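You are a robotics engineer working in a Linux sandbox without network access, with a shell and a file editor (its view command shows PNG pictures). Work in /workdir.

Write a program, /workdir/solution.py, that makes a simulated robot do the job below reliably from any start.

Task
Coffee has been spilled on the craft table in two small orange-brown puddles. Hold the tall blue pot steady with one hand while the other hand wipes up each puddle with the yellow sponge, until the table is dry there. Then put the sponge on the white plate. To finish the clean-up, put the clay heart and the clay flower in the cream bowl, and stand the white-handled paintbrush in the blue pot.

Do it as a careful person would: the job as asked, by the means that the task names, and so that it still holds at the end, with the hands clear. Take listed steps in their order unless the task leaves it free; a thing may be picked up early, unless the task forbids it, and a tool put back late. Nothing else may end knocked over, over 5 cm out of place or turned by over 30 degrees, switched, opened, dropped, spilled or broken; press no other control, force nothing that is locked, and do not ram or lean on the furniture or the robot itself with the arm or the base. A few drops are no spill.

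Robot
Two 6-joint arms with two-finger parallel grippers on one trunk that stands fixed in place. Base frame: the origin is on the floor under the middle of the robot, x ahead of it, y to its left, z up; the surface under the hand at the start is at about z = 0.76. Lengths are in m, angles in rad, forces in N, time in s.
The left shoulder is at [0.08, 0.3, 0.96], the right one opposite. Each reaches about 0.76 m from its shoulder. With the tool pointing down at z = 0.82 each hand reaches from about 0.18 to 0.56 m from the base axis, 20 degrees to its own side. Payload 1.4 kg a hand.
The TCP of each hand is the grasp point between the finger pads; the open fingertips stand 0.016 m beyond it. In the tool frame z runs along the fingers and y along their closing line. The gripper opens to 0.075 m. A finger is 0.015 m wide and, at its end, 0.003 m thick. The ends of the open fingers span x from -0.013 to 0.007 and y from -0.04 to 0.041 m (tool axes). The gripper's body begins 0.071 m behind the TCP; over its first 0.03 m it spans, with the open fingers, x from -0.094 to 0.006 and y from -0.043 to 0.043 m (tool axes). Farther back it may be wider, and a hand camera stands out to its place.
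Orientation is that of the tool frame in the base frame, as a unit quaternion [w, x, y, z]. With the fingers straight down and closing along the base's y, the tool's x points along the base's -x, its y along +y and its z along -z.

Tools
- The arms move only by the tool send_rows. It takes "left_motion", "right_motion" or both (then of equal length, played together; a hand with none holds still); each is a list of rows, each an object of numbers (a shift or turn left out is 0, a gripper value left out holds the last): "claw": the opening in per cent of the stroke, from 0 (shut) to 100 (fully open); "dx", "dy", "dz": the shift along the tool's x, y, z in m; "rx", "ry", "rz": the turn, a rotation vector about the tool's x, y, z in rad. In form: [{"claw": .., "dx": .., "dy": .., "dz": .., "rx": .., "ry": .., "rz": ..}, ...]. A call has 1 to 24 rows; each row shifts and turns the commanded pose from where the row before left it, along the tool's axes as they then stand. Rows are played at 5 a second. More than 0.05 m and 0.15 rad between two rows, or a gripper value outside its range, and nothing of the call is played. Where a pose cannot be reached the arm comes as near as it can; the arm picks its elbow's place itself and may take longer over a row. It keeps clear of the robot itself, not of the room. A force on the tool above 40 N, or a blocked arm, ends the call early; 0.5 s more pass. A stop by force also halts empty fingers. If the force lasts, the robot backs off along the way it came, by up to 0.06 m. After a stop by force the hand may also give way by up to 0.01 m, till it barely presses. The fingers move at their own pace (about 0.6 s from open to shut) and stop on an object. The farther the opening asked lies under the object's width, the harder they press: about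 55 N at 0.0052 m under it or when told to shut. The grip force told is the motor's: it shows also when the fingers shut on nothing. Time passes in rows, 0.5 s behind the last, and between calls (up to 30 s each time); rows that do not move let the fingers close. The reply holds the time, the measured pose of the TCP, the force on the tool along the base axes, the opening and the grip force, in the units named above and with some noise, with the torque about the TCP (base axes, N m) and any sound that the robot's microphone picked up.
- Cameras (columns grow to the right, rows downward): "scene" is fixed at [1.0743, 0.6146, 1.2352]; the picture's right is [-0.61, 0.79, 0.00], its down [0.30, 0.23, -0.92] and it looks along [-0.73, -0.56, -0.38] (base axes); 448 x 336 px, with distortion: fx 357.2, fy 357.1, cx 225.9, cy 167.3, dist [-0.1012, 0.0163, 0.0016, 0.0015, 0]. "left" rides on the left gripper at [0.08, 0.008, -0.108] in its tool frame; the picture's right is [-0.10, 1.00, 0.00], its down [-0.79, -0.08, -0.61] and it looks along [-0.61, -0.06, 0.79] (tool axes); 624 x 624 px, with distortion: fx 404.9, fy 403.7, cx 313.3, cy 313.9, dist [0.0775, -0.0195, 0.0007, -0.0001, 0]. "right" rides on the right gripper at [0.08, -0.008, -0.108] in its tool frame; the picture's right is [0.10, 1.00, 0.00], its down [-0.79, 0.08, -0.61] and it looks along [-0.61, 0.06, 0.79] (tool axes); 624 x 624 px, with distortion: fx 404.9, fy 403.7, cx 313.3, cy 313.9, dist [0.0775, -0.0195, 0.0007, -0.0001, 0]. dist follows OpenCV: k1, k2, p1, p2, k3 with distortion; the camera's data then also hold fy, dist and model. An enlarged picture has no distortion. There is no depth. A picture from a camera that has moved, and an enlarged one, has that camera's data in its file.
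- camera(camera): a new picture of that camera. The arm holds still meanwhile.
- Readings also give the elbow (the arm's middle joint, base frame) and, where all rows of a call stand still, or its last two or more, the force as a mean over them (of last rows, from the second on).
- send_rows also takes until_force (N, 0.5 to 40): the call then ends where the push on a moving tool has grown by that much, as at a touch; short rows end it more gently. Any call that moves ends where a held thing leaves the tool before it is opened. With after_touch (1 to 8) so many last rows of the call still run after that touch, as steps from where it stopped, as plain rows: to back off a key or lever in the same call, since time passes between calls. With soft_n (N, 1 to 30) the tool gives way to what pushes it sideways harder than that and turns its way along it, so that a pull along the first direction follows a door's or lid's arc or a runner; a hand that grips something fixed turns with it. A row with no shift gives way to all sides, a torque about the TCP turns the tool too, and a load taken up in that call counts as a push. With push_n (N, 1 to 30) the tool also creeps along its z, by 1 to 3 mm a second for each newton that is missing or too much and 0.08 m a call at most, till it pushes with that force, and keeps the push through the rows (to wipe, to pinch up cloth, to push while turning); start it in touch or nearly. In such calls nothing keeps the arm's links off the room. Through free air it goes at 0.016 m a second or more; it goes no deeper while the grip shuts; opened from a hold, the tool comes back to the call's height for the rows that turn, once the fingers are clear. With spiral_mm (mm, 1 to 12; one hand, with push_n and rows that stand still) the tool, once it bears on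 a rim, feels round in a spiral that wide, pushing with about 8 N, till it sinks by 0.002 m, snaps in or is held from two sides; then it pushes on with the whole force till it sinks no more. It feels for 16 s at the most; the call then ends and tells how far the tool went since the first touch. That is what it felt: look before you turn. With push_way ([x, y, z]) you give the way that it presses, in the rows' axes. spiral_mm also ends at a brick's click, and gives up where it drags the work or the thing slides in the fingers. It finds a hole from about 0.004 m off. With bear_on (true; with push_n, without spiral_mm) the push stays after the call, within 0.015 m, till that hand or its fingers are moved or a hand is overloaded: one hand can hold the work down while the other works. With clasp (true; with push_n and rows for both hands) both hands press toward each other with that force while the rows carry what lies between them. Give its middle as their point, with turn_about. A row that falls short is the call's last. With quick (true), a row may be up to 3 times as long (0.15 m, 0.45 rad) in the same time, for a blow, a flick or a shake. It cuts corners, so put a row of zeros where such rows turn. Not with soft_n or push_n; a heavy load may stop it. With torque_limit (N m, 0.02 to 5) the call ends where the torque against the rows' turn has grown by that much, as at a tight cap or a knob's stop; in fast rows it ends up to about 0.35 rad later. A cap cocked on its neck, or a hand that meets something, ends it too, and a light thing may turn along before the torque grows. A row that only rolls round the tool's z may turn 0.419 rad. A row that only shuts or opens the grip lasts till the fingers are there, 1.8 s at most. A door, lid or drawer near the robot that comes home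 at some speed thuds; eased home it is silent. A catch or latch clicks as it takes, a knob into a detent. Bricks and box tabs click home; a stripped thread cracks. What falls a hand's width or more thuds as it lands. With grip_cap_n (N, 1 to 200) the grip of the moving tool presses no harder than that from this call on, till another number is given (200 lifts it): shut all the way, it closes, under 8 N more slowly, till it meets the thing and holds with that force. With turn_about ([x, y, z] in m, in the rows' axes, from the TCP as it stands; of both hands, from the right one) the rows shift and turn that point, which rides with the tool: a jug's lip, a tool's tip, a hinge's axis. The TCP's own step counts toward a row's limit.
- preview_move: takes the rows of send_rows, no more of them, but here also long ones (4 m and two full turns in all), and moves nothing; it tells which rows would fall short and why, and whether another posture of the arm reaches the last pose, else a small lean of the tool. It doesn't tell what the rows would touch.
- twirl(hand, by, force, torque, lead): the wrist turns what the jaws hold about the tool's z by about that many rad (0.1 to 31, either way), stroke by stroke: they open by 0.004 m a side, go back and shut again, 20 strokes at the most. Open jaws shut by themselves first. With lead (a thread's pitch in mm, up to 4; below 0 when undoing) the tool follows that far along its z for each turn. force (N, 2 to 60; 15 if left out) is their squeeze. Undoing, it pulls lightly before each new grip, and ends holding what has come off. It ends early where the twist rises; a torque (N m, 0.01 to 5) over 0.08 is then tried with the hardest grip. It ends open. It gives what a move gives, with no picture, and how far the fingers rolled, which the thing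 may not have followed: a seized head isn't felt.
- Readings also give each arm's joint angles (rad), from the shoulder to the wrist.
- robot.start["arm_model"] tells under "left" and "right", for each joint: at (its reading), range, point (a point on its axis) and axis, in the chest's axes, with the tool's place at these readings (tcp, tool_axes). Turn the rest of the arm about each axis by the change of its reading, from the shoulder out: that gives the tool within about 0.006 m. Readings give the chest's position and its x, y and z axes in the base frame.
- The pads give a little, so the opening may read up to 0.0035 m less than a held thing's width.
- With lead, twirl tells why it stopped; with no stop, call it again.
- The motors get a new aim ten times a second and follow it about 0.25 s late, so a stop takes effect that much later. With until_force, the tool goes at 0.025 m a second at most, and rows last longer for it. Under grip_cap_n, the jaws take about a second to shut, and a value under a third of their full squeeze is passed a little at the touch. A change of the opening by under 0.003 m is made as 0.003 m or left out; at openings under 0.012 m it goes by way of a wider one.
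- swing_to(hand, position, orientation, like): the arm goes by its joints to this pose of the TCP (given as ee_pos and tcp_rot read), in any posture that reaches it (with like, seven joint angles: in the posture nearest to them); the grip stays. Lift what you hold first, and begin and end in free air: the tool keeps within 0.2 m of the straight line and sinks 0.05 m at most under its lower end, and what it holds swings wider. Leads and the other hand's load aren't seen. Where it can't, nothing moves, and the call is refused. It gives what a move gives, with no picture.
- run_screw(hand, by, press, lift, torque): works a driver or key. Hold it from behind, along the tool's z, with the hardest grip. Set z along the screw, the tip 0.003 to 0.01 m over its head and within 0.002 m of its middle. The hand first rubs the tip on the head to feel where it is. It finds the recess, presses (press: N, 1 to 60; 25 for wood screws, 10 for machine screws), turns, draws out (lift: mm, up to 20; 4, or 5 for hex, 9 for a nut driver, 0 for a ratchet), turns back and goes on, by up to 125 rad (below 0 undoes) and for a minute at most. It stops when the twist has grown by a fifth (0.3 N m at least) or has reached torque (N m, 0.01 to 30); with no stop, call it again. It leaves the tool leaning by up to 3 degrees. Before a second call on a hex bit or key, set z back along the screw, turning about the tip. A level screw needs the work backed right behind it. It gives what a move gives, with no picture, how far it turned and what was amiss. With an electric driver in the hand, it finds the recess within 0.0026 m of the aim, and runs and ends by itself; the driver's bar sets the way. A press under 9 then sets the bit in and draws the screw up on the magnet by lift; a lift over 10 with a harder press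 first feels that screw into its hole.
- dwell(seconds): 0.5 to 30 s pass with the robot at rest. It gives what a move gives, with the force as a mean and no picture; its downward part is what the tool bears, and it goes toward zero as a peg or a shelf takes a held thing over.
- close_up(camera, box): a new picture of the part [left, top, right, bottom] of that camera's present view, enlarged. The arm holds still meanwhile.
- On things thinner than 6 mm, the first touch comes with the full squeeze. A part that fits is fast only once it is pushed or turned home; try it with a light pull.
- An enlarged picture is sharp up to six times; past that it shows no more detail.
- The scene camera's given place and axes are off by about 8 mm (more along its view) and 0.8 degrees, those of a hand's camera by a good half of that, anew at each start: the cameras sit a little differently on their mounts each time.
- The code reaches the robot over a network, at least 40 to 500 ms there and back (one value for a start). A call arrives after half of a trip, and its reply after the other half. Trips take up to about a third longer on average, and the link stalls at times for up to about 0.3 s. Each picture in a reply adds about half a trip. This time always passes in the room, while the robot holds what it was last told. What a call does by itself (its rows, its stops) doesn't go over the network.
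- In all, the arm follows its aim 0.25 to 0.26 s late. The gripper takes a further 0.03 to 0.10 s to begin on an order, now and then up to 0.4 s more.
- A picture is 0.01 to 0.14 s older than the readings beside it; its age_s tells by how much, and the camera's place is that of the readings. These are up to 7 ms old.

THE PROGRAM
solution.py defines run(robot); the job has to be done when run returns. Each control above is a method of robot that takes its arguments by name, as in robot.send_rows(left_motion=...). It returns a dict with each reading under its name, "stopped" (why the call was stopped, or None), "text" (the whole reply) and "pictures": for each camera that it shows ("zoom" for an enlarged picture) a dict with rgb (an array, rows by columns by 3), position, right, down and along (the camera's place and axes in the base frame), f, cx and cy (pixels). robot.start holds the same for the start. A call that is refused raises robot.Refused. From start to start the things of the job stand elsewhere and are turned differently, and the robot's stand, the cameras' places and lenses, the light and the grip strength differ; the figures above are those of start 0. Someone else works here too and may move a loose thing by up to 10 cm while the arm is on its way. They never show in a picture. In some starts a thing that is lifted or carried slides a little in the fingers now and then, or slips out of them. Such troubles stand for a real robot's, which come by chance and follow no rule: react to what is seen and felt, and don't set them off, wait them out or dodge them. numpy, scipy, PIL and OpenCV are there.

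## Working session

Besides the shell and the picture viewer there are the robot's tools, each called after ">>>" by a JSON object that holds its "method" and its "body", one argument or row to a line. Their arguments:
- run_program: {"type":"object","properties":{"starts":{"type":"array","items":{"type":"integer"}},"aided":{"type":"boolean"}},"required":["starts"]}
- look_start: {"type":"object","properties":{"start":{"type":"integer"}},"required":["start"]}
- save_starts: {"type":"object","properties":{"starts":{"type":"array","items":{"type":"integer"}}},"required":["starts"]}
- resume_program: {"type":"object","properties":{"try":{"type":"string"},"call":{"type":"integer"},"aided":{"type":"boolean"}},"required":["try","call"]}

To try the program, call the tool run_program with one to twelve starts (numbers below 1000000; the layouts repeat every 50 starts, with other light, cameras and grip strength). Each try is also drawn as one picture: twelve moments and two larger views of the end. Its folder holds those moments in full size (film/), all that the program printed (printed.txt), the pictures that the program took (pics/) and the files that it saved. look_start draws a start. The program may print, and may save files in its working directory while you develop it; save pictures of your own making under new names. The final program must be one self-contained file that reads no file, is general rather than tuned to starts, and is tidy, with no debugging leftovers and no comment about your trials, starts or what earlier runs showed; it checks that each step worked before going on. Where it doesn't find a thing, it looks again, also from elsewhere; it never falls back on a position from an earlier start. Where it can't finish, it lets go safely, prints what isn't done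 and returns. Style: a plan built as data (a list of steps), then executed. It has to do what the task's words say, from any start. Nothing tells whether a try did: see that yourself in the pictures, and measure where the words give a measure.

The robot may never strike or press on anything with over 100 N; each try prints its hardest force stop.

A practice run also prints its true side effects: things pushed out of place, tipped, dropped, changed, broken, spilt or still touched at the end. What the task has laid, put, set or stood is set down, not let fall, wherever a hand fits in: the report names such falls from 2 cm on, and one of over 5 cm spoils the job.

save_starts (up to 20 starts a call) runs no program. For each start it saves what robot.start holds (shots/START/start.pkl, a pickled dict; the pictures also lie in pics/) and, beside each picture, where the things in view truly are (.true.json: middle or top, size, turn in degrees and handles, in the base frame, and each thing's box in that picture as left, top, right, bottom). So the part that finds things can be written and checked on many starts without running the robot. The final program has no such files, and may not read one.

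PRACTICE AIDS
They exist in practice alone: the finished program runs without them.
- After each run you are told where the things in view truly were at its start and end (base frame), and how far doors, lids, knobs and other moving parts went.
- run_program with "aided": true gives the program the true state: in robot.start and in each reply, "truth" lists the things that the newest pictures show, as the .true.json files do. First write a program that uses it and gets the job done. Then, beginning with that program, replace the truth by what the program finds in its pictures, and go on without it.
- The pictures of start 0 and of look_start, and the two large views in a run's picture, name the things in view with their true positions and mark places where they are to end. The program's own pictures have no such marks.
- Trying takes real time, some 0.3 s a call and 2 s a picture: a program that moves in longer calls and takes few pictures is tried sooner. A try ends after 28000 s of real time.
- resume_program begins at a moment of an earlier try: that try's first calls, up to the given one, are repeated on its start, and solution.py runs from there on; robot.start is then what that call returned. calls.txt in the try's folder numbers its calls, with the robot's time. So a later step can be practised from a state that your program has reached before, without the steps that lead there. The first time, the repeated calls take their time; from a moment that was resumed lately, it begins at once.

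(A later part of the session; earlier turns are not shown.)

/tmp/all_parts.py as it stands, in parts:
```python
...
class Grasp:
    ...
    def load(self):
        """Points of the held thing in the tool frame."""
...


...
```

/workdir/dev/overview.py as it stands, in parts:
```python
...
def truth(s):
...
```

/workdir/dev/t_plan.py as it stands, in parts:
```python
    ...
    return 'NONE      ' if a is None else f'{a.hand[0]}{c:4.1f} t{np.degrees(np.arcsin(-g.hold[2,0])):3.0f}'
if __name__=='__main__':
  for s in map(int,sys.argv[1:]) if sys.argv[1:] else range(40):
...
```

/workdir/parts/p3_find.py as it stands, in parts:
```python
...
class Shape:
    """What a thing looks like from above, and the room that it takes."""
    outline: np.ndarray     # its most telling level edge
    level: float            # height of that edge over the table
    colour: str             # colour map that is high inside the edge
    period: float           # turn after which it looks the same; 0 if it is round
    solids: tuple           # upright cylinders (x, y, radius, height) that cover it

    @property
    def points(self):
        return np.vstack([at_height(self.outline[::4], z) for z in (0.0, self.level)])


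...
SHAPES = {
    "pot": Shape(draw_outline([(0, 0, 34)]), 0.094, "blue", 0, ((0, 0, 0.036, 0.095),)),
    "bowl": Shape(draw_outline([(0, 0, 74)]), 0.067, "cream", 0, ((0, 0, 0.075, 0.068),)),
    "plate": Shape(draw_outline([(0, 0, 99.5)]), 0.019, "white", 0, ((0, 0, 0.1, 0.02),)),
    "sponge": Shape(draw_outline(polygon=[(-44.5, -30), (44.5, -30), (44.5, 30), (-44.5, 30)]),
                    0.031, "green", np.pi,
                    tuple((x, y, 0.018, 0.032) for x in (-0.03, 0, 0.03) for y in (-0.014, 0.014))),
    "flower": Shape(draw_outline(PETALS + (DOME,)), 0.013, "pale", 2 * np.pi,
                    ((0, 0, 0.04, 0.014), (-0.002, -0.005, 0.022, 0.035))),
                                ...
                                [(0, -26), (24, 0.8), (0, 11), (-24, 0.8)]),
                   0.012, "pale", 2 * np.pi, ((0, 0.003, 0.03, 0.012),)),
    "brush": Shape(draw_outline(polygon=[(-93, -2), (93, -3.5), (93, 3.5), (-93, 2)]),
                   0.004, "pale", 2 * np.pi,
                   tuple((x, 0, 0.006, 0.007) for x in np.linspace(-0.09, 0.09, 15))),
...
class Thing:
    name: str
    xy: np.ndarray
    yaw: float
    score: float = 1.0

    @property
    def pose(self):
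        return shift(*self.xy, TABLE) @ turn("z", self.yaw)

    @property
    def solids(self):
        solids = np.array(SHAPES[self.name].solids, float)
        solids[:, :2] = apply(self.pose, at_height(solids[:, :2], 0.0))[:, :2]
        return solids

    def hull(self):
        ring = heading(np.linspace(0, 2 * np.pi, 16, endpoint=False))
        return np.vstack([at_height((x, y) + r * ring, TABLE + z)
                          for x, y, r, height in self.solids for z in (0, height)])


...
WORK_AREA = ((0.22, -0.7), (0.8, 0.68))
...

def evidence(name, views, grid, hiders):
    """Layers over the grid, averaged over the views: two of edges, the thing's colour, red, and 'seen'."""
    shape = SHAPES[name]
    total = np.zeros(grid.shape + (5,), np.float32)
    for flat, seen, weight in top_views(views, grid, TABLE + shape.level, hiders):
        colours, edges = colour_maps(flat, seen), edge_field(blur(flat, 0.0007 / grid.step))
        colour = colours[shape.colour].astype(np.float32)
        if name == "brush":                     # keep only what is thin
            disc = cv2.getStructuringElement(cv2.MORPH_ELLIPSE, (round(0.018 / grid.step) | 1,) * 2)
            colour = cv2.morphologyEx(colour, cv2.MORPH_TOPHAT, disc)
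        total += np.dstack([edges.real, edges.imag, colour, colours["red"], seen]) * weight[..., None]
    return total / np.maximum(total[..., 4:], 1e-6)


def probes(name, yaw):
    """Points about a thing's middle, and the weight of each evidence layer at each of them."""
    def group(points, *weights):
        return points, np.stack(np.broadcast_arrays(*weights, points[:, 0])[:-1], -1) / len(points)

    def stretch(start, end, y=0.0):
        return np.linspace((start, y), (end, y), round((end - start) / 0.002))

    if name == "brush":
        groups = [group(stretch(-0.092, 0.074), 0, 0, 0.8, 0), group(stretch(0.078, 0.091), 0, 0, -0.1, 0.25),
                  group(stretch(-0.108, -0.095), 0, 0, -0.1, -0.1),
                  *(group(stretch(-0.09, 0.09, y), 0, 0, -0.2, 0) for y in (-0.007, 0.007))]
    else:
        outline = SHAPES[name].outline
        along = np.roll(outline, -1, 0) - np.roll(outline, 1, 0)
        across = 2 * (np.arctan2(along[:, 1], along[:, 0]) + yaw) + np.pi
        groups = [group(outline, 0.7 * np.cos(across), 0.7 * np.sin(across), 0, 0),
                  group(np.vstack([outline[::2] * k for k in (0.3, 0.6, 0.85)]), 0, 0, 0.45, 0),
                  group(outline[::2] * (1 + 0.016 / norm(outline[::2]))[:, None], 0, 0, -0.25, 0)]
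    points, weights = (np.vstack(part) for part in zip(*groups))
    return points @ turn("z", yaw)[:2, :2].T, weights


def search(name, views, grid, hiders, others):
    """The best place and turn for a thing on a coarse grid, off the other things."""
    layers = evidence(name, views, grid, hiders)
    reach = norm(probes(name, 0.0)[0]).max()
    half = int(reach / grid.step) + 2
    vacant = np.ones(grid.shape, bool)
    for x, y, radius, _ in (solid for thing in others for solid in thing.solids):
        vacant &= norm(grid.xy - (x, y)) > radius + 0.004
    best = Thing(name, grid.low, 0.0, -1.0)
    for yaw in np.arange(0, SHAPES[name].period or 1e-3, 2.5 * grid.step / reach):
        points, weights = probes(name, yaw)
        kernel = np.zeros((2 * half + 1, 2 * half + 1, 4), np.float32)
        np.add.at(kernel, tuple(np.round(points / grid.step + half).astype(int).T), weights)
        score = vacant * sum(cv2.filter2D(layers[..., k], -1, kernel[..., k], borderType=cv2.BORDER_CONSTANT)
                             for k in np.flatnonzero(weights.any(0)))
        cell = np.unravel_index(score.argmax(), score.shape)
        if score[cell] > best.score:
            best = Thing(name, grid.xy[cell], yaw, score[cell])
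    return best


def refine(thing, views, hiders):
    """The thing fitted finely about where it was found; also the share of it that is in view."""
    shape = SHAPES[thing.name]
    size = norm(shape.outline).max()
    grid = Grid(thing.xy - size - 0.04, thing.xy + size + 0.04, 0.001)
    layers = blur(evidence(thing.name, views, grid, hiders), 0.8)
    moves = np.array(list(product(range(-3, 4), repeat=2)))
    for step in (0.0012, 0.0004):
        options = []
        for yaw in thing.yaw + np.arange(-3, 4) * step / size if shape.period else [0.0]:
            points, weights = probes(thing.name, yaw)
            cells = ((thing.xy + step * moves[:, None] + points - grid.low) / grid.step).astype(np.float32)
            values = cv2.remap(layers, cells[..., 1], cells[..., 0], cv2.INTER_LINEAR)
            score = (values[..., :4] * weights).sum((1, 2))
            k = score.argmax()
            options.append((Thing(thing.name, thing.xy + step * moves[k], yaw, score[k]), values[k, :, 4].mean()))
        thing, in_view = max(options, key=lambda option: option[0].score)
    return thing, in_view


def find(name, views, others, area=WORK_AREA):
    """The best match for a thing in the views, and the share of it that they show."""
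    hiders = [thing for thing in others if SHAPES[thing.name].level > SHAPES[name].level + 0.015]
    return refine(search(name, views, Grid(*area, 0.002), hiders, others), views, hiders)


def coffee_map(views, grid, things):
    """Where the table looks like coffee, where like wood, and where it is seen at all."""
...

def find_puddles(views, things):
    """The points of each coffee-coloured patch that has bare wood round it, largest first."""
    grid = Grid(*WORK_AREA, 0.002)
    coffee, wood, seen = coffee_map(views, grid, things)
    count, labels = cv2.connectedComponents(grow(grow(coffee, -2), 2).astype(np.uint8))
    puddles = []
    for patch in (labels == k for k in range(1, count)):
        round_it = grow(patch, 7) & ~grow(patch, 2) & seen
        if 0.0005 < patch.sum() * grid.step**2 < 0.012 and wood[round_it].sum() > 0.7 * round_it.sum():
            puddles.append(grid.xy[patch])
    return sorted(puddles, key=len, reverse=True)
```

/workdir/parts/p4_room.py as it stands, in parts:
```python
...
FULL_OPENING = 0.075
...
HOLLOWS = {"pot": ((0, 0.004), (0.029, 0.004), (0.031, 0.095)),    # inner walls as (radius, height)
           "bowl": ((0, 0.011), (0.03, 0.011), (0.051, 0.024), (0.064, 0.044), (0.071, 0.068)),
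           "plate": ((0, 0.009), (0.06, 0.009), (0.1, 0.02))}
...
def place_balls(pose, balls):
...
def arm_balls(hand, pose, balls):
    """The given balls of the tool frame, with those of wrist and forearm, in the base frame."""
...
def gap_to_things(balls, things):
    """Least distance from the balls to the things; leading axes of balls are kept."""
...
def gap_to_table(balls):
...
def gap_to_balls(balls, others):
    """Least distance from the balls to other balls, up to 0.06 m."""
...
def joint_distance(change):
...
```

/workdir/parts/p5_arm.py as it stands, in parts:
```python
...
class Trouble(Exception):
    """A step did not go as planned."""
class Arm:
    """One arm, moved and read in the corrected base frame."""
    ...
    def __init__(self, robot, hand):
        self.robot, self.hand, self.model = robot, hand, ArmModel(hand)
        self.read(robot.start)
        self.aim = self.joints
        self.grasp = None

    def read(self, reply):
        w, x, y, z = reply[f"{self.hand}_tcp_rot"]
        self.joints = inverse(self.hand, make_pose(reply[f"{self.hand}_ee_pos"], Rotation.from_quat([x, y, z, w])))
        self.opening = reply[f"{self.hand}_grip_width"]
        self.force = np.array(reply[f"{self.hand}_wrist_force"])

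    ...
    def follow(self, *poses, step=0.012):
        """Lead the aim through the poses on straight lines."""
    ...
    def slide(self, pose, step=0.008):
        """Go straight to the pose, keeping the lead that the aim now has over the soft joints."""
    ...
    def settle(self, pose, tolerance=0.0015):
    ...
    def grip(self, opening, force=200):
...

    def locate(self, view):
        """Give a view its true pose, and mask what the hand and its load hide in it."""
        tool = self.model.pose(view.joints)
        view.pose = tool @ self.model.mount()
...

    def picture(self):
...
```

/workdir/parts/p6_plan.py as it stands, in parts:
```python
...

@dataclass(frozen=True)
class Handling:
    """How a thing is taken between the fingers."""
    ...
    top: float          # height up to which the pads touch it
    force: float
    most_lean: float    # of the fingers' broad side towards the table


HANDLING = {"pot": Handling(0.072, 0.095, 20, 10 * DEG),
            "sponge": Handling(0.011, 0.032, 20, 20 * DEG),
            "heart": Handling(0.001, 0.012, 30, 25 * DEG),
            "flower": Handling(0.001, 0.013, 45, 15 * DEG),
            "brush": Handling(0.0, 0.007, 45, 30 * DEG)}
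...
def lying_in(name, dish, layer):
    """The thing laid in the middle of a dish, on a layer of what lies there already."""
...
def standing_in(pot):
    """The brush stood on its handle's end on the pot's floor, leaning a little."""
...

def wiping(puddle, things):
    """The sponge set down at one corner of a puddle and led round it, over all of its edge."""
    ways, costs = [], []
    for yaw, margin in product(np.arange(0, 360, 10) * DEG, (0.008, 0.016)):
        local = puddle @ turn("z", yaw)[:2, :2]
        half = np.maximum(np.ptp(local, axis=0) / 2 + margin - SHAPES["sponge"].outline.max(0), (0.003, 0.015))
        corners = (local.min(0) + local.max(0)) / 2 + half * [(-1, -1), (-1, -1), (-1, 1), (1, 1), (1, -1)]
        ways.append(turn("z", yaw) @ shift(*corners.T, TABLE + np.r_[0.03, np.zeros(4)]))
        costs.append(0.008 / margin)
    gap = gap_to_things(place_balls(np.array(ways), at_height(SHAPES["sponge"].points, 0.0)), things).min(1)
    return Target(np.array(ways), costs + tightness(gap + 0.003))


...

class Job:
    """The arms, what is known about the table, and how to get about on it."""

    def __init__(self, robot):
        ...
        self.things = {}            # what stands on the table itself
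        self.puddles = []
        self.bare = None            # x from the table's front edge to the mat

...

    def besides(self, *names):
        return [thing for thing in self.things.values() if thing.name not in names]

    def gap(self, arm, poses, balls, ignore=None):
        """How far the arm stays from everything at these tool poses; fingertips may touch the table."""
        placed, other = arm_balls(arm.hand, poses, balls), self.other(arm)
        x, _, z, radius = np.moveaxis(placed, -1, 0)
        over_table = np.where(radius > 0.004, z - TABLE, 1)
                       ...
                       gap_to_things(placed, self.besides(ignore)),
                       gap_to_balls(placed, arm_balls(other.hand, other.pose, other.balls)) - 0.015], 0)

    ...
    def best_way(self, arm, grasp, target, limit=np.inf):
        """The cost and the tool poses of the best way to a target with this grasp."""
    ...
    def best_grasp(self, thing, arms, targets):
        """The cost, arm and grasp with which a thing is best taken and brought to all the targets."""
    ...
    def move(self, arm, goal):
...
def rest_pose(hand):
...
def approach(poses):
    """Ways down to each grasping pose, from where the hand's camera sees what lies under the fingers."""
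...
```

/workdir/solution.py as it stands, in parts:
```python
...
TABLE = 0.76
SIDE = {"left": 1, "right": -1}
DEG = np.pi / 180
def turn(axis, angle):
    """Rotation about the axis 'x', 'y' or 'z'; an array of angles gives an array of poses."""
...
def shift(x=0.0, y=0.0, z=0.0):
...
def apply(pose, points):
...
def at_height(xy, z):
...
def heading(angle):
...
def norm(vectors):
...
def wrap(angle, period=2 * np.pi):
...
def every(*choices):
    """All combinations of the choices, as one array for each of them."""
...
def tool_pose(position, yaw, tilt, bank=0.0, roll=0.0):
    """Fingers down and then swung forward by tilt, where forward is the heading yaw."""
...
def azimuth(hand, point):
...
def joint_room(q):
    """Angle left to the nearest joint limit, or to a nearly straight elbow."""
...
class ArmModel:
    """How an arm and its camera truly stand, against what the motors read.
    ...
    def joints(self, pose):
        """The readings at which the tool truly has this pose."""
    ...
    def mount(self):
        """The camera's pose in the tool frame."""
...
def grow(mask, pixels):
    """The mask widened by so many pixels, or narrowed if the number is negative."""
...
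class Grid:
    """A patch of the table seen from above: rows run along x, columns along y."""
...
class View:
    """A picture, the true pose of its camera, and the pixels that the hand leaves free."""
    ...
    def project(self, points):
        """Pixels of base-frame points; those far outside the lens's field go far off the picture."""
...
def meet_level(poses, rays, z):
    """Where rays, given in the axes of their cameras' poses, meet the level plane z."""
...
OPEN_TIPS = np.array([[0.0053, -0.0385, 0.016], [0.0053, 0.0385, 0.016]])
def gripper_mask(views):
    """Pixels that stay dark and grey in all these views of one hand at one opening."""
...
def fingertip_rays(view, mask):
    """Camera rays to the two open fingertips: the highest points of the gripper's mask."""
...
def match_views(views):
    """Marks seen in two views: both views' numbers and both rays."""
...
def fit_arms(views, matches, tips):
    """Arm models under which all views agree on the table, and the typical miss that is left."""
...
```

```bash
cd /workdir && python3 - <<'E'
import re
def sub(f,a,b):
    s=open(f).read(); assert a in s,(f,a); open(f,'w').write(s.replace(a,b))
f='parts/p3_find.py'
sub(f,'''group(stretch(-0.092, 0.074), 0, 0, 0.8, 0), group(stretch(0.078, 0.091), 0, 0, -0.1, 0.25),''','''group(stretch(-0.092, 0.05), 0, 0, 0.65, 0), group(stretch(0.079, 0.091), 0, 0, -0.1, 0.4),''')
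sub(f,'''                  group(stretch(-0.108, -0.095), 0, 0, -0.1, -0.1),''','''                  group(stretch(-0.108, -0.095), 0, 0, -0.1, -0.1), group(stretch(0.06, 0.073), 0, 0, 0, -0.2),''')
sub(f,'''    solids: tuple           # upright cylinders (x, y, radius, height) that cover it
''','''    match: float            # least score of a true find
    solids: tuple           # upright cylinders (x, y, radius, height) that cover it
''')
sub(f,'"blue", 0, ','"blue", 0, 0.68, '); sub(f,'"cream", 0, ','"cream", 0, 0.64, '); sub(f,'"white", 0, ','"white", 0, 0.65, ')
sub(f,'"green", np.pi,','"green", np.pi, 0.62,'); sub(f,'0.013, "pale", 2 * np.pi,','0.013, "pale", 2 * np.pi, 0.55,'); sub(f,'0.012, "pale", 2 * np.pi,','0.012, "pale", 2 * np.pi, 0.7,'); sub(f,'0.004, "pale", 2 * np.pi,','0.004, "pale", 2 * np.pi, 0.7,')
sub(f,'''    score: float = 1.0

''','''    score: float = 1.0
    in_view: float = 1.0    # share of it that the pictures showed

    def is_sure(self, least_in_view=0.7):
        return self.in_view > least_in_view and self.score > SHAPES[self.name].match * self.in_view

    @property
    def rim(self):
        return apply(self.pose, at_height(SHAPES[self.name].outline[::5], SHAPES[self.name].level))

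''')
sub(f,'''    """The thing fitted finely about where it was found; also the share of it that is in view."""''','''    """The thing fitted finely, within some millimetres of where it was found."""''')
sub(f,'''            options.append((Thing(thing.name, thing.xy + step * moves[k], yaw, score[k]), values[k, :, 4].mean()))
        thing, in_view = max(options, key=lambda option: option[0].score)
    return thing, in_view''','''            options.append(Thing(thing.name, thing.xy + step * moves[k], yaw, score[k], values[k, :, 4].mean()))
        thing = max(options, key=lambda option: option.score)
    return thing''')
sub(f,'for step in (0.0012, 0.0004):','for step in (0.0022, 0.001, 0.0004):')
sub(f,'''    """The best match for a thing in the views, and the share of it that they show."""
    hiders = [thing for thing in others if SHAPES[thing.name].level > SHAPES[name].level + 0.015]
    return refine(search(name, views, Grid(*area, 0.002), hiders, others), views, hiders)''','''    return refine(search(name, views, Grid(*area, 0.002), others), views, others)''')
sub(f,'def search(name, views, grid, hiders, others):','def search(name, views, grid, others):')
sub(f,'evidence(name, views, grid, hiders)\n','evidence(name, views, grid, others)\n')
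sub(f,'def evidence(name, views, grid, hiders):','def evidence(name, views, grid, others):')
sub(f,'''    total = np.zeros(grid.shape + (5,), np.float32)
''','''    hiders = [thing for thing in others if SHAPES[thing.name].level > shape.level + 0.015]
    total = np.zeros(grid.shape + (5,), np.float32)
''')
sub(f,'def refine(thing, views, hiders):','def refine(thing, views, others):'); sub(f,'evidence(thing.name, views, grid, hiders)','evidence(thing.name, views, grid, others)')
sub(f,'''def find_puddles(views, things):
    """The points of each coffee-coloured patch that has bare wood round it, largest first."""
    grid = Grid(*WORK_AREA, 0.002)
''','''def find_bare_table(views, things):
    """The x of the table's front edge, and of the mat that covers its far side."""
    grid = Grid((0.22, -0.3), (0.85, 0.3), 0.002)
    _, wood, seen = coffee_map(views, grid, things)
    bare = np.flatnonzero(wood.sum(1) > 0.4 * seen.sum(1))
    run = max(np.split(bare, 1 + np.flatnonzero(np.diff(bare) > 3)), key=len)
    return grid.xy[run[[0, -1]], 0, 0] if len(run) > 100 else None


def find_puddles(views, things, bare):
    """The points of each coffee-coloured patch that has bare wood round it, largest first."""
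    grid = Grid((bare[0], WORK_AREA[0][1]), (bare[1], WORK_AREA[1][1]), 0.002)
''')
sub('parts/p4_room.py','((0, 0.011), (0.03, 0.011), (0.051, 0.024), (0.064, 0.044), (0.071, 0.068))','((0, 0.008), (0.034, 0.008), (0.053, 0.022), (0.065, 0.043), (0.071, 0.068))')
f='parts/p5_arm.py'
sub(f,'''        self.force = np.array(reply[f"{self.hand}_wrist_force"])''','''        self.squeeze = reply[f"{self.hand}_finger_force"]''')
f='parts/p6_plan.py'
sub(f,'''    force: float
    most_lean: float    # of the fingers' broad side towards the table
''','''    force: float
    most_lean: float    # of the fingers' broad side towards the table
    shut_to: float = 0  # a soft thing is squeezed only down to this width
''')
sub(f,'Handling(0.011, 0.032, 20, 20 * DEG)','Handling(0.011, 0.032, 200, 20 * DEG, 0.037)')
s=open(f).read(); a=s.index('def wiping'); b=s.index('    gap = gap_to_things(place_balls(np.array(ways)')
s=s[:a]+'''def wiping(puddle, things):
    """The sponge set down at one corner of a puddle and led round it, over all of its edge."""
    ways, costs = [], []
    for yaw, (margin, cost) in product(np.arange(0, 360, 10) * DEG, ((0.012, 0), (0.004, 0.6), (-0.004, 1.5))):
        local = puddle @ turn("z", yaw)[:2, :2]
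        half = np.maximum(np.ptp(local, axis=0) / 2 - SQUEEZED_SPONGE, 0.008) + margin
        corners = (local.min(0) + local.max(0)) / 2 + half * [(-1, -1), (-1, -1), (-1, 1), (1, 1), (1, -1)]
        ways.append(turn("z", yaw) @ shift(*corners.T, TABLE + np.r_[0.03, np.zeros(4)]))
        costs.append(cost)
'''+s[b:]
s=s.replace('''@dataclass
class Target:''','''SQUEEZED_SPONGE = (0.033, 0.02)     # half length and half width of what it surely touches


@dataclass
class Target:''').replace("self.bare = None            #","self.bare = (0.2, 0.9)      #")
open(f,'w').write(s)
E
cat > parts/p7_look.py <<'E'
# ------------------------------------------------------------------------- looking

SURVEY = ((0.34, 0.26, 1.02, 0, 3), (0.46, 0.36, 1.0, -75, 20), (0.44, 0.17, 1.0, -40, 18),
          (0.53, 0.24, 0.95, 0, 25), (0.46, 0.2, 1.0, 85, 20), (0.38, 0.4, 0.98, 20, 5))   # x, y, z, roll, tilt


def survey_poses(hand, aside=0.0):
    for x, y, z, roll, tilt in SURVEY:
        position = (x, (y + aside) * SIDE[hand], z)
        yield tool_pose(position, azimuth(hand, position), tilt * DEG, roll=-roll * DEG * SIDE[hand])


def calibrate(job):
    """Picture the table from many poses of both hands and fit the arms to it; returns the views."""
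    views, tips = [], {}
    for aside in (0.0, 0.05, -0.03):
        for arm in job.arms.values():
            groups = {FULL_OPENING: [], 0.0: []}
            if job.robot.start[f"{arm.hand}_grip_width"] > FULL_OPENING - 0.001:
                groups[FULL_OPENING].append(View(job.robot.start["pictures"][arm.hand], arm.hand))
            for k, pose in enumerate(survey_poses(arm.hand, aside)):
                opening = FULL_OPENING if k in (0, len(SURVEY) - 1) else 0.0
                job.move(arm, pose)
                arm.open_to(opening)
                groups[opening].append(arm.picture())
            for opening, group in groups.items():
                mask = gripper_mask(group)
                for view in group:
                    view.free = (~grow(mask, 6)).astype(np.uint8)
                    view.free[len(mask) * 5 // 6:] = 0
                views += group
                if opening:
                    rays = fingertip_rays(group[0], mask)
                    miss = meet_level(ArmModel(arm.hand).mount(), rays, OPEN_TIPS[:, 2]) - OPEN_TIPS[:, :2]
                    if abs(miss).max() < 0.025 and norm(miss[0] - miss[1]) < 0.01:
                        tips[arm.hand] = rays
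        matches = match_views(views)
        if matches and len({*matches[0], *matches[1]}) >= 2 * len(SURVEY):
            models, miss = fit_arms(views, matches, tips)
            if miss < 0.003:
                for hand, model in models.items():
                    job.arms[hand].model = model
                for view in views:
                    view.pose = models[view.hand].pose(view.joints) @ models[view.hand].mount()
                return views
    raise Trouble("the pictures of the table do not agree with each other")


def vantages(job, arm, points, ignore):
    """Tool poses from which the hand's camera sees the points, and what each costs."""
    middle = points.mean(0)
    yaw, tilt, roll, distance, aside = every((-0.5, 0, 0.5), (0, 0.25, 0.5, 0.75), (-1.5, -0.75, 0, 0.75, 1.5),
                                             (0.22, 0.28, 0.35), (-0.5, 0, 0.5) if arm.grasp else (0,))
    poses = (tool_pose(middle, azimuth(arm.hand, middle) + yaw, tilt, roll=roll)
             @ shift(distance * (0.27 - 0.2 * abs(aside)) - 0.08, distance * aside, 0.108 - distance))
    poses = poses[joint_room(arm.model.joints(poses)) > 0.06]
    if len(poses):
        high = gap_to_table(place_balls(poses, arm.balls)) > SAFE_HEIGHT
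        poses = poses[high & (job.gap(arm, poses, arm.balls) > 0.025)]
    if not len(poses):
        return []
    view = arm.locate(View(job.robot.start["pictures"][arm.hand], arm.hand))
    pixels = view.project(apply(arm.model.pose(view.joints) @ np.linalg.inv(poses), points))
    seen = cv2.remap(view.free, pixels.astype(np.float32), None, cv2.INTER_NEAREST) > 0
    cameras = (poses @ arm.model.mount())[:, :3, 3]
    rays = points[:, None] + (cameras[:, None] - points)[:, :, None] * np.linspace(0.05, 0.7, 12)[:, None]
    other = job.other(arm)
    seen &= gap_to_things(at_height(rays, 0.0), job.besides(ignore)) > 0
    seen &= gap_to_balls(at_height(rays, 0.0), arm_balls(other.hand, other.pose, other.balls)) > 0.01
    offset = cameras - middle
    costs = (8 * (1 - seen.mean(1)) + (norm(offset[:, :2]) / offset[:, 2])**2 + 3 * norm(offset)
             + 0.25 * joint_distance(arm.model.joints(poses) - arm.aim))
    return [(cost, arm, pose) for cost, pose in zip(costs, poses)]


def look_at(job, points, arms, ignore=None):
    """A view of the points by the best placed of these arms, from a pose other than its present one."""
    options = [(cost, arm, pose) for arm in arms for cost, _, pose in vantages(job, arm, points, ignore)
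               if joint_distance(arm.model.joints(pose) - arm.aim) > 0.3]
    if not options:
        raise Trouble("no hand can get a view")
    _, arm, pose = min(options, key=lambda option: option[0])
    job.move(arm, pose)
    return arm.look()


def ring(xy, radius, z):
    return at_height(xy + radius * heading(np.linspace(0, 2 * np.pi, 16, endpoint=False)), z)


def seek(job, name, near=None):
    """Find a thing anew: first where it was last, then round about, then all over the table."""
    shape, arms = SHAPES[name], job.free_arms()
    places = [] if near is None else [near, near, *(near + 0.09 * heading(np.arange(4) * np.pi / 2))]
    places += [(np.mean(job.bare), y) for y in sorted(np.arange(-0.5, 0.55, 0.2),
                                                      key=lambda y: abs(y - (0 if near is None else near[1])))]
    for place in places:
        place = np.clip(place, *WORK_AREA)
        for _ in range(2):
            points = ring(place, norm(shape.outline).max() + 0.025, TABLE + shape.level)
            thing = find(name, [look_at(job, points, arms, name)], job.besides(name), (place - 0.24, place + 0.24))
            if thing.is_sure(0.97 if name == "brush" else 0.75):
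                job.things[name] = thing
                job.lost.pop(name, None)
                return
            if thing.score < 0.7 * shape.match * max(thing.in_view, 0.6):
                break
            place = thing.xy            # a likely but unsure find gets a look of its own
    raise Trouble(f"the {name} is nowhere to be seen")


def confirm(job, name, view, least_in_view=0.45):
    """Take a thing's exact place from a close view; Trouble if it is not where it was."""
    thing = refine(job.things[name], [view], job.besides(name))
    if not thing.is_sure(least_in_view):
        job.lose(name, thing.xy)
        raise Trouble(f"the {name} is not where it was")
    job.things[name] = thing
    return thing


def wet_points(job, arm, puddle):
    """The points of a puddle that still look wet, or could not be seen."""
    grid = Grid(puddle.min(0) - 0.02, puddle.max(0) + 0.02, 0.001)
    away = cKDTree(puddle).query(grid.xy)[0]
    views, unseen = [], away < 0.004
    for _ in range(3):
        views.append(look_at(job, at_height(grid.xy[unseen][::1 + unseen.sum() // 40], TABLE), [arm]))
        coffee, _, seen = coffee_map(views, grid, job.besides())
        unseen &= ~seen
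        if not unseen.any():
            break
    return grid.xy[coffee & (away < 0.01) | unseen]


E
cat > parts/p8_steps.py <<'E'
# ------------------------------------------------------------------------ handling

DESTINATION = {"sponge": "plate", "heart": "bowl", "flower": "bowl", "brush": "pot"}


def destination(job, name):
    place = job.things[DESTINATION[name]]
    if name == "brush":
        return standing_in(place)
    return lying_in(name, place, sum(SHAPES[other].level for other in job.put_away
                                     if DESTINATION[other] == place.name))


def close_on(job, arm, grasp):
    """Hover over a thing, look at it once more, come down round it and shut the fingers on it."""
    handling = HANDLING[grasp.name]
    arm.open_to(min(arm.opening, grasp.opening))
    job.move(arm, approach(job.things[grasp.name].pose @ grasp.hold)[0])
    arm.open_to(grasp.opening)
    hover, above, pose = approach(confirm(job, grasp.name, arm.look()).pose @ grasp.hold)
    arm.way_out = [above, hover]
    arm.follow(above)
    arm.settle(above, 0.003)
    arm.slide(pose)
    arm.settle(pose, 0.002)
    if arm.pose[2, 3] - pose[2, 3] < 0.005:
        arm.grip(handling.shut_to, handling.force)
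        arm.grasp = grasp
    if not holds(arm):
        arm.grasp = None
        job.lose(grasp.name, job.things[grasp.name].xy)
        arm.open_to(grasp.opening)
        raise Trouble(f"the fingers did not get round the {grasp.name}")


def holds(arm):
    """Whether the fingers feel the thing that they should hold."""
    if not arm.grasp:
        return False
    width = HANDLING[arm.grasp.name].shut_to or arm.grasp.width
    return arm.squeeze > 2 and max(width - 0.009, 0.0025) < arm.opening < width + 0.008


def lift(job, arm):
    del job.things[arm.grasp.name]
    arm.withdraw()
    if not holds(arm):
        raise Trouble(f"the {arm.grasp.name} did not come up")


def take(job, name, arms, targets):
    """Pick a thing up so that it can be brought to the targets; returns the arm that holds it."""
    if not job.holder(name):
        _, arm, grasp = job.best_grasp(job.things[name], arms, targets)
        if not arm:
            raise Trouble(f"there is no way to grasp the {name}")
        close_on(job, arm, grasp)
        lift(job, arm)
    return job.holder(name)


def way_to(job, arm, target):
    cost, way = job.best_way(arm, arm.grasp, target)
    if not np.isfinite(cost):
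        raise Trouble(f"the {arm.grasp.name} cannot be brought there")
    return way


def set_down(job, arm, way):
    """Lower what the hand holds until it rests, let go and come away."""
    grasp = arm.grasp
    arm.follow(*way[:-1])
    arm.way_out = [way[0]]
    arm.slide(way[-1])
    arm.slide(shift(z=-0.004) @ way[-1])
    if not holds(arm):
        raise Trouble(f"the {grasp.name} slipped")
    arm.grasp = None
    arm.grip(grasp.release)
    if grasp.name == "brush":
        arm.open_to(0.04)
        arm.way_out = [way[-1] @ shift(z=-0.06)]
    arm.withdraw()


def rest(job, arm):
    if joint_distance(arm.model.joints(rest_pose(arm.hand)) - arm.aim) > 0.05:
        job.move(arm, rest_pose(arm.hand))


# --------------------------------------------------------------------------- steps

def survey(job):
    views = calibrate(job)
    job.things, job.lost = {}, {}
    for name in SHAPES:
        thing = find(name, views, job.besides())
        if thing.is_sure():
            job.things[name] = thing
        else:
            job.lose(name, thing.xy)
    bare = find_bare_table(views, job.besides())
    if bare is None:
        raise Trouble("the table's edges are not seen")
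    job.bare = bare
    job.puddles = find_puddles(views, job.besides(), bare)[:2]
    if len(job.puddles) < 2:
        raise Trouble("the two puddles are not seen")


def take_sponge(job):
    targets = [wiping(puddle, job.besides("sponge")) for puddle in job.puddles]
    return take(job, "sponge", [job.arms["left"]], targets + [destination(job, "sponge")])


def hold_pot(job):
    if job.holder("pot"):
        return
    wiper = take_sponge(job)
    ways = [way_to(job, wiper, wiping(puddle, job.besides())) for puddle in job.puddles]
    job.reserved = arm_balls(wiper.hand, np.array(ways), wiper.balls).reshape(-1, 4)
    _, arm, grasp = job.best_grasp(job.things["pot"], [job.other(wiper)], [])
    job.reserved = job.reserved[:0]
    if not arm:
        raise Trouble("there is no way to hold the pot")
    close_on(job, arm, grasp)


def wipe_puddles(job):
    while job.puddles:
        arm = take_sponge(job)
        hold_pot(job)
        wet = job.puddles[0]
        for _ in range(4):
            hover, *corners = way_to(job, arm, wiping(wet, job.besides()))
            a, b, c, d = shift(z=-0.012) @ corners
            job.move(arm, hover)
            arm.way_out = [hover]
            arm.follow(a, b, c, d, a, c, b, d, c, b, a, d, a, step=0.008)
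            arm.withdraw()
            wet = wet_points(job, arm, job.puddles[0])
            if not len(wet):
                break
        else:
            raise Trouble("a puddle is still wet")
        job.puddles.pop(0)


def release_pot(job):
    arm = job.holder("pot")
    if arm:
        opening, arm.grasp = arm.grasp.opening, None
        arm.grip(opening)
        arm.withdraw()


def put_away(job, name):
    if name in job.put_away:
        return
    arm = take(job, name, job.free_arms(), [destination(job, name)])
    rest(job, job.other(arm))
    if name == "brush":
        confirm(job, "pot", look_at(job, job.things["pot"].rim, job.free_arms(), "pot"))
    job.move(arm, way_to(job, arm, destination(job, name))[0])
    if name != "brush":
        confirm(job, DESTINATION[name], arm.look(), 0.2)
    else:
        arm.look()
    set_down(job, arm, way_to(job, arm, destination(job, name)))
    arm.look()
    job.put_away.append(name)
    if name == "sponge":
        rest(job, arm)


def clear_hands(job):
    for arm in job.arms.values():
        rest(job, arm)


E
cat > parts/p9_run.py <<'E'
# ---------------------------------------------------------------------------- plan

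@dataclass(frozen=True)
class Step:
    text: str
    action: callable
    arguments: tuple = ()
    tries: int = 8


PLAN = [
    Step("look over the table", survey, tries=3),
    Step("take the sponge", take_sponge),
    Step("hold the pot steady", hold_pot),
    Step("wipe the puddles dry", wipe_puddles),
    Step("let go of the pot", release_pot),
    Step("put the sponge on the plate", put_away, ("sponge",)),
    Step("put the clay heart in the bowl", put_away, ("heart",)),
    Step("put the clay flower in the bowl", put_away, ("flower",)),
    Step("stand the paintbrush in the pot", put_away, ("brush",)),
    Step("take the hands clear", clear_hands),
]


def recover(job):
    """Note what has left the fingers, come away from the table, and find again whatever is lost."""
    for arm in job.arms.values():
        if arm.grasp:
            arm.read(job.robot.dwell(seconds=1))
            if not holds(arm):
                job.lose(arm.grasp.name, (arm.pose @ np.linalg.inv(arm.grasp.hold))[:2, 3])
                arm.grasp = None
    for arm in job.free_arms():
        arm.withdraw()
    for name, near in list(job.lost.items()):
        seek(job, name, near)


def carry_out(job, step):
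    for _ in range(step.tries):
        try:
            recover(job)
            step.action(job, *step.arguments)
            return True
        except (Trouble, job.robot.Refused) as trouble:
            print(f"{step.text}: {trouble}")
    return False


def run(robot):
    job = Job(robot)
    for step in PLAN:
        if not carry_out(job, step):
            print("Not done:", step.text)
            return
    print("All done.")
E
python3 - <<'E'
def sub(f,a,b):
    s=open(f).read(); assert a in s,(f,a); open(f,'w').write(s.replace(a,b))
f='/workdir/parts/p5_arm.py'
sub(f,'''        self.grasp = None
''','''        self.grasp = None
        self.way_out = []           # poses that lead back from a thing into free air
''')
sub(f,'''    def locate(self, view):''','''    def open_to(self, opening):
        if abs(self.opening - opening) > 0.002:
            self.grip(opening)

    def withdraw(self):
        way, self.way_out = self.way_out, []
        if way:
            self.follow(*way, step=0.01)

    def locate(self, view):''')
s=open(f).read().rstrip()+'''

    def look(self):
        return self.locate(self.picture())


'''
open(f,'w').write(s)
f='/workdir/parts/p6_plan.py'
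sub(f,'''        self.puddles = []
''','''        self.lost = {}              # things that have to be found again, and where they were last
        self.put_away = []
        self.puddles = []           # the points of each puddle that is still wet
        self.reserved = np.zeros((0, 4))
''')
sub(f,'''    def besides(''','''    def holder(self, name):
        return next((arm for arm in self.arms.values() if arm.grasp and arm.grasp.name == name), None)

    def free_arms(self):
        return [arm for arm in self.arms.values() if arm is not self.holder("pot")]

    def lose(self, name, near):
        self.things.pop(name, None)
        self.lost[name] = near

    def besides(''')
sub(f,"gap_to_balls(placed, arm_balls(other.hand, other.pose, other.balls)) - 0.015], 0)","gap_to_balls(placed, taken) - 0.015], 0)")
sub(f,"        x, _, z, radius = np.moveaxis(placed","        taken = np.vstack([arm_balls(other.hand, other.pose, other.balls), self.reserved])\n        x, _, z, radius = np.moveaxis(placed")
sub(f,'''class Job:''','''SAFE_HEIGHT = 0.11      # over the table, clear of anything that may stand on it


class Job:''')
E
cat > dev/trace.py <<'E'


# ---- dev tracing
import pickle as _pickle, time as _time
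_N=dict(pot='brush pot',bowl='cereal bowl',plate='side plate',sponge='sponge',flower='clay flower',heart='clay heart',brush='flat paintbrush')
_G={'views':[],'job':None,'r':None}
def _p(*a): print(f"[{_G['r'].n}]",*a)
def _th(t): return f'{t.name}({t.xy[0]:.3f},{t.xy[1]:.3f},{wrap(t.yaw)/DEG:.0f}) s{t.score/max(t.in_view,.01):.2f} v{t.in_view:.2f}'
class _Rec:
    def __init__(s, r):
        s._r=r; s.start=r.start; s.Refused=r.Refused; s.log=[]; s.truth={}; s.n=0; _G['r']=s; s._t(r.start)
    def _t(s, rep):
        job=_G['job']
        for t in rep.get('truth') or []:
            if not(isinstance(t,dict) and 'centre' in t): continue
            n=next((k for k,v in _N.items() if v==t['name']),None)
            if not n: continue
            c=np.array(t['centre']); old=s.truth.get(n); s.truth[n]=c; arm=job and job.holder(n)
            if arm and n!='pot':
                e=apply(np.linalg.inv(arm.pose),c[None])[0]-apply(np.linalg.inv(arm.grasp.hold),np.array([[0,0,SHAPES[n].solids[-1][3]/2]]))[0]
                _p('   inhand',n,(e*1e3).round(),'tilt',t.get('tilt'),round(np.degrees(np.arccos((arm.pose@np.linalg.inv(arm.grasp.hold))[2,2]))))
            elif old is not None and norm(c-old)>.006: _p('   TRUTH moved',n,old,c,t.get('yaw'),t.get('tilt'))
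    def __getattr__(s, name):
        def call(**kw):
            rep=getattr(s._r,name)(**kw); s.n+=1; s.log.append((name,kw,{k:v for k,v in rep.items() if k!='pictures'})); s._t(rep)
            return rep
        return call
def _wrap(name,post):
    f=globals()[name]
    def g(*a,**k):
        r=f(*a,**k); post(r,*a,**k); return r
    globals()[name]=g
_wrap('refine',lambda r,*a,**k:_p('   see',_th(r)))
_wrap('fit_arms',lambda r,v,m,t:_p('cal miss',round(r[1]*1e3,2),'views',len({*m[0],*m[1]}),len(v),list(t)))
_wrap('calibrate',lambda r,*a:_G['views'].extend((0,v) for v in r))
_wrap('wet_points',lambda r,*a:_p('   wet',len(r)))
_wrap('find_puddles',lambda r,v,t,b:_p('puddles',[(len(p),p.mean(0).round(3).tolist()) for p in r],b) or _G.update(puddles=list(r)))
_ji=Job.__init__
def _j(s,r): _ji(s,r); _G['job']=s
Job.__init__=_j
_al=Arm.look
def _l(s,*a,**k): v=_al(s,*a,**k); _G['views'].append((_G['r'].n,v)); return v
Arm.look=_l
_co=close_on
def close_on(job,arm,g,*a):
    _p('grasp',g.name,arm.hand,f'w{g.width*1e3:.0f} tilt{np.degrees(np.arcsin(-g.hold[2,0])):.0f} c{g.cost:.1f}',g.hold[:2,3]); _co(job,arm,g,*a); _p(f'   held w{arm.opening*1e3:.1f} F{arm.squeeze}')
_cs=carry_out
def carry_out(job,step): _p('STEP',step.text); return _cs(job,step)
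_run=run
def run(robot):
    import sys,io
    np.set_printoptions(precision=3,suppress=True,linewidth=190)
    r=_Rec(robot); real=sys.stdout; sys.stdout=buf=io.StringIO()
    try: _run(r)
    finally:
        sys.stdout=real; open('trace.txt','w').write(buf.getvalue())
        print('\n'.join(l for l in buf.getvalue().split('\n') if l and l[0]!='['))
        _pickle.dump(dict(log=r.log,views=[(n,{k:(cv2.imencode('.png',x)[1] if k in('rgb','free') else x) for k,x in v.__dict__.items()}) for n,v in _G['views']],puddles=_G.get('puddles'),cal={h:a.model.values for h,a in _G['job'].arms.items()}),open('log.pkl','wb')); print('cpu',round(_time.process_time()))
E
cat > dev/build.sh <<'E'
# usage: build.sh [final]   (default: with tracing)
cd /workdir; cat parts/p*.py > solution.py; [ "$1" = final ] || cat dev/trace.py >> solution.py; python3 -c "import solution"
E
sh dev/build.sh
```

```text
(no output)
```

>>> {"method": "run_program", "body": {
  "starts": [1,5],
  "aided": true
}}

```text
start 1: the program ran to its end; ended at 157 s after 58 calls; force stops 0; side effects: none; picture: runs/012_start1/film.png
truly, at the start (base frame, m): brush pot middle [0.469, -0.256, 0.808], turned -110.0 degrees; sponge middle [0.498, 0.09, 0.776]; side plate middle [0.544, 0.375, 0.77], turned -92.0 degrees; clay heart middle [0.64, -0.275, 0.766], turned 180.0 degrees; cereal bowl middle [0.467, -0.471, 0.794], turned 133.0 degrees; clay flower middle [0.613, -0.138, 0.777], turned -165.0 degrees; flat paintbrush middle [0.417, -0.33, 0.764], turned 179.0 degrees; brush pot top [0.469, -0.256, 0.764], turned -110.0 degrees
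truly, at the end (base frame, m): brush pot middle [0.469, -0.256, 0.808], turned -110.0 degrees; sponge middle [0.498, 0.09, 0.776]; side plate middle [0.544, 0.375, 0.77], turned -92.0 degrees; clay heart middle [0.64, -0.275, 0.766], turned 180.0 degrees; cereal bowl middle [0.467, -0.471, 0.794], turned 133.0 degrees; clay flower middle [0.613, -0.138, 0.777], turned -165.0 degrees; flat paintbrush middle [0.417, -0.33, 0.764], turned 179.0 degrees; brush pot top [0.469, -0.256, 0.764], turned -110.0 degrees; water pot middle [0.793, -0.016, 0.8], turned 180.0 degrees; tea biscuit middle [0.825, 0.138, 0.792], turned 177.0 degrees; tea biscuit middle [0.831, 0.122, 0.79], turned 177.0 degrees; tea biscuit middle [0.843, 0.145, 0.789], turned 177.0 degrees; tea biscuit middle [0.855, 0.159, 0.788], turned 177.0 degrees; grape middle [0.864, 0.099, 0.806], turned 180.0 degrees; grape middle [0.867, 0.066, 0.807], turned 180.0 degrees; grape middle [0.875, 0.092, 0.822], turned 180.0 degrees
truly, parts that move: left table drawer slides from 0 (shut) to 330 (open) mm: 0 at the start, 0 to 0 on the way, 0 at the end; right table drawer slides from 0 (shut) to 330 (open) mm: 0 at the start, 0 to 0 on the way, 0 at the end; silver bottle flip lid turns from 0 (shut) to 150 (open) degrees: -0 at the start, -0 to -0 on the way, -0 at the end; raw sienna bottle flip lid turns from 0 (shut) to 150 (open) degrees: 0 at the start, 0 to 0 on the way, 0 at the end
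take the sponge: the sponge is not where it was
take the sponge: the sponge is not where it was
take the sponge: the sponge is not where it was
take the sponge: the sponge is not where it was
take the sponge: the sponge is not where it was
take the sponge: the sponge is not where it was
take the sponge: the sponge is not where it was
take the sponge: the sponge is not where it was
Not done: take the sponge
cpu 39

start 5: the program ran to its end; ended at 309 s after 124 calls; force stops 0; side effects: none; picture: runs/012_start5/film.png
truly, at the start (base frame, m): brush pot middle [0.468, -0.198, 0.808], turned -176.0 degrees; sponge middle [0.501, 0.108, 0.776]; side plate middle [0.462, 0.295, 0.77], turned -6.0 degrees; clay heart middle [0.64, -0.275, 0.766], turned 180.0 degrees; cereal bowl middle [0.562, -0.506, 0.794], turned -74.0 degrees; clay flower middle [0.601, -0.165, 0.777], turned 85.0 degrees; flat paintbrush middle [0.499, -0.297, 0.764], turned 153.0 degrees; brush pot top [0.468, -0.198, 0.764], turned -176.0 degrees
truly, at the end (base frame, m): brush pot middle [0.471, -0.198, 0.808], turned 180.0 degrees; sponge middle [0.465, 0.295, 0.782]; side plate middle [0.462, 0.295, 0.77], turned -6.0 degrees; clay heart middle [0.563, -0.506, 0.774], turned -179.0 degrees; cereal bowl middle [0.562, -0.506, 0.794], turned -74.0 degrees; clay flower middle [0.564, -0.509, 0.798], turned 57.0 degrees; flat paintbrush middle [0.499, -0.297, 0.764], turned 153.0 degrees; brush pot top [0.471, -0.198, 0.764], turned 180.0 degrees; red paint dish middle [0.6, -0.68, 0.773], turned 180.0 degrees; blank canvas middle [0.78, -0.61, 0.768], turned -92.0 degrees; blue paint dish middle [0.6, -0.765, 0.773], turned 180.0 degrees; fine paintbrush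 middle [0.48, -0.783, 0.764], turned -89.0 degrees; wide paintbrush middle [0.52, -0.783, 0.764], turned -89.0 degrees; sketched canvas middle [0.78, -0.85, 0.768], turned -87.0 degrees; silver bottle flip lid middle [0.921, -0.281, 0.872], turned to -0.0 degrees (shut 0.0, open 150.0); paint cap middle [0.921, -0.281, 0.861], turned 180.0 degrees
truly, parts that move: left table drawer slides from 0 (shut) to 330 (open) mm: 0 at the start, 0 to 0 on the way, 0 at the end; right table drawer slides from 0 (shut) to 330 (open) mm: 0 at the start, 0 to 0 on the way, 0 at the end; silver bottle flip lid turns from 0 (shut) to 150 (open) degrees: -0 at the start, -0 to -0 on the way, -0 at the end; raw sienna bottle flip lid turns from 0 (shut) to 150 (open) degrees: 0 at the start, 0 to 0 on the way, 0 at the end
put the clay flower in the bowl: the flower is not where it was
stand the paintbrush in the pot: there is no way to grasp the brush
stand the paintbrush in the pot: there is no way to grasp the brush
stand the paintbrush in the pot: there is no way to grasp the brush
stand the paintbrush in the pot: there is no way to grasp the brush
stand the paintbrush in the pot: there is no way to grasp the brush
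stand the paintbrush in the pot: there is no way to grasp the brush
stand the paintbrush in the pot: there is no way to grasp the brush
stand the paintbrush in the pot: there is no way to grasp the brush
Not done: stand the paintbrush in the pot
cpu 41
```

```bash
cd /workdir; cat >> dev/lib.py <<'E'
def load_run(run):
    d=pickle.load(open(run+'/log.pkl','rb')); V=[]
    for n,x in d['views']:
        v=View.__new__(View); v.__dict__={k:(cv2.imdecode(y,-1) if k in('rgb','free') else y) for k,y in x.items()}; v.n=n; V.append(v)
    d['views']=V; d['by']={v.n:v for v in V}; d['survey']=[v for v in V if v.n==0]; return d
E
cat > dev/show.py <<'E'
# show.py RUN W n n n ... (call numbers; none = all looks) -> /tmp/a.png
from lib import *
def tile(ims,W,out='/tmp/a.png'):
    ims=[cv2.resize(i,(W,W),interpolation=cv2.INTER_AREA) for i in ims]; c=min(len(ims),1900//W); ims+=[ims[0]*0]*(-len(ims)%c)
    cv2.imwrite(out,np.vstack([np.hstack(ims[k:k+c]) for k in range(0,len(ims),c)]))
def marked(v,t=''):
    im=v.rgb[...,::-1].copy(); cv2.drawContours(im,cv2.findContours(v.free,cv2.RETR_LIST,1)[0],-1,(255,0,255),1); cv2.putText(im,f'{t}{v.n}',(5,35),0,1.2,(0,255,0),3); return im
if __name__=='__main__':
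    d=load_run('runs/'+sys.argv[1]); N=list(map(int,sys.argv[3:]))
    tile([marked(v) for v in d['views'] if (v.n in N if N else v.n)],int(sys.argv[2]))
E
head -22 runs/012_start1/trace.txt; head -62 runs/012_start5/trace.txt; python3 dev/show.py 012_start1 450 41 43
```

```text
[0] STEP look over the table
[28] cal miss 1.45 views 14 14 ['left', 'right']
[28]    see pot(0.471,-0.257,0) s1.07 v1.00
[28]    see bowl(0.466,-0.473,0) s0.81 v1.00
[28]    see plate(0.545,0.377,0) s1.01 v1.00
[28]    see sponge(0.497,0.090,0) s0.87 v1.00
[28]    see flower(0.610,-0.139,-164) s0.78 v1.00
[28]    see heart(0.636,-0.277,180) s0.89 v1.00
[28]    see brush(0.413,-0.331,179) s1.00 v1.00
[28] puddles [(932, [0.489, -0.03]), (896, [0.6, 0.04])] [0.35  0.664]
[28] STEP take the sponge
[28] grasp sponge left w60 tilt45 c0.3 [-0.004  0.   ]
[30]    see sponge(0.500,0.093,-1) s0.55 v1.00
take the sponge: the sponge is not where it was
[32]    see sponge(0.497,0.092,-0) s0.85 v1.00
[32] grasp sponge left w60 tilt45 c0.3 [-0.004  0.   ]
[34]    see sponge(0.500,0.093,-0) s0.55 v1.00
take the sponge: the sponge is not where it was
[36]    see sponge(0.498,0.092,0) s0.86 v1.00
[36] grasp sponge left w60 tilt45 c0.3 [-0.004  0.   ]
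[38]    see sponge(0.500,0.093,-1) s0.55 v1.00
take the sponge: the sponge is not where it was
[0] STEP look over the table
[28] cal miss 1.5 views 14 14 ['right']
[28]    see pot(0.466,-0.199,0) s1.07 v1.00
[28]    see bowl(0.558,-0.511,0) s0.87 v1.00
[28]    see plate(0.462,0.297,0) s1.03 v1.00
[28]    see sponge(0.500,0.109,35) s0.93 v1.00
[28]    see flower(0.597,-0.167,86) s0.69 v1.00
[28]    see heart(0.634,-0.278,179) s0.89 v1.00
[28]    see brush(0.493,-0.298,152) s0.96 v1.00
[28] puddles [(963, [0.488, -0.03]), (755, [0.597, 0.041])] [0.348 0.66 ]
[28] STEP take the sponge
[28] grasp sponge left w60 tilt40 c0.2 [-0.005  0.   ]
[30]    see sponge(0.500,0.105,35) s0.77 v1.00
[36]    held w38.3 F7.6
[37]    inhand sponge [-14.   4. -40.] tilt None 1
[37] STEP hold the pot steady
[38]    inhand sponge [-1.  1.  4.] tilt None 1
[38] grasp pot right w5 tilt10 c0.0 [-0.021 -0.026]
[39]    inhand sponge [-1.  1.  4.] tilt None 1
[40]    inhand sponge [-1.  1.  4.] tilt None 1
[41]    inhand sponge [-1.  1.  4.] tilt None 1
[41]    see pot(0.467,-0.197,0) s1.09 v0.90
[42]    inhand sponge [-1.  1.  4.] tilt None 1
[43]    inhand sponge [-1.  1.  4.] tilt None 1
[44]    inhand sponge [-1.  1.  3.] tilt None 1
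[45]    inhand sponge [-1.  0.  3.] tilt None 1
[45]    held w7.3 F25.9
[45] STEP wipe the puddles dry
[46]    inhand sponge [-1.  0.  3.] tilt None 1
[47]    inhand sponge [-1.  1.  4.] tilt None 1
[48]    inhand sponge [ 68. -85. -77.] tilt None 1
[49]    inhand sponge [14.  1. 27.] tilt None 1
[50]    inhand sponge [-15.  52.  57.] tilt None 0
[51]    inhand sponge [ 15.   6. -16.] tilt None 4
[52]    inhand sponge [-3. -4.  3.] tilt None 4
[53]    inhand sponge [ -5. -57.   3.] tilt None 4
[54]    inhand sponge [  5. -10. -23.] tilt None 4
[55]    inhand sponge [-132.   19. -107.] tilt None 1
[56]    inhand sponge [-3. -2.  4.] tilt None 53
[57]    inhand sponge [-33.  -9.  -4.] tilt None 53
[58]    inhand sponge [-6. -2.  5.] tilt None 46
[58]    wet 0
[59]    inhand sponge [134. -48. 147.] tilt None 46
[60]    inhand sponge [-3.  1.  7.] tilt None 2
[61]    inhand sponge [-10.  37.  57.] tilt None 1
[62]    inhand sponge [ 15.  13. -14.] tilt None 2
[63]    inhand sponge [  6. -22.  -7.] tilt None 2
[64]    inhand sponge [-11. -13.   9.] tilt None 2
[65]    inhand sponge [  6.   6. -22.] tilt None 4
[66]    inhand sponge [-115.    6. -123.] tilt None 1
[67]    inhand sponge [-2. -2.  3.] tilt None 53
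[67]    wet 0
[67] STEP let go of the pot
[68]    inhand sponge [-2. -2.  3.] tilt None 53
[69]    inhand sponge [-2. -2.  3.] tilt None 53
[70]    inhand sponge [-2. -1.  2.] tilt None 53
[71]    inhand sponge [-3. -1.  3.] tilt None 53
[71] STEP put the sponge on the plate
[72]    inhand sponge [-3. -1.  3.] tilt None 53
[73]    inhand sponge [-3. -1.  3.] tilt None 53
[74]    inhand sponge [ 174. -180.  -12.] tilt None 53
[75]    inhand sponge [ 77.  11. -11.] tilt None 15Traceback (most recent call last):
  File "/workdir/dev/show.py", line 10, in <module>
    tile([marked(v) for v in d['views'] if (v.n in N if N else v.n)],int(sys.argv[2]))
    ~~~~^^^^^^^^^^^^^^^^^^^^^^^^^^^^^^^^^^^^^^^^^^^^^^^^^^^^^^^^^^^^^^^^^^^^^^^^^^^^^^
  File "/workdir/dev/show.py", line 4, in tile
    ims=[cv2.resize(i,(W,W),interpolation=cv2.INTER_AREA) for i in ims]; c=min(len(ims),1900//W); ims+=[ims[0]*0]*(-len(ims)%c)
                                                                                                        ~~~^^^
IndexError: list index out of range
```

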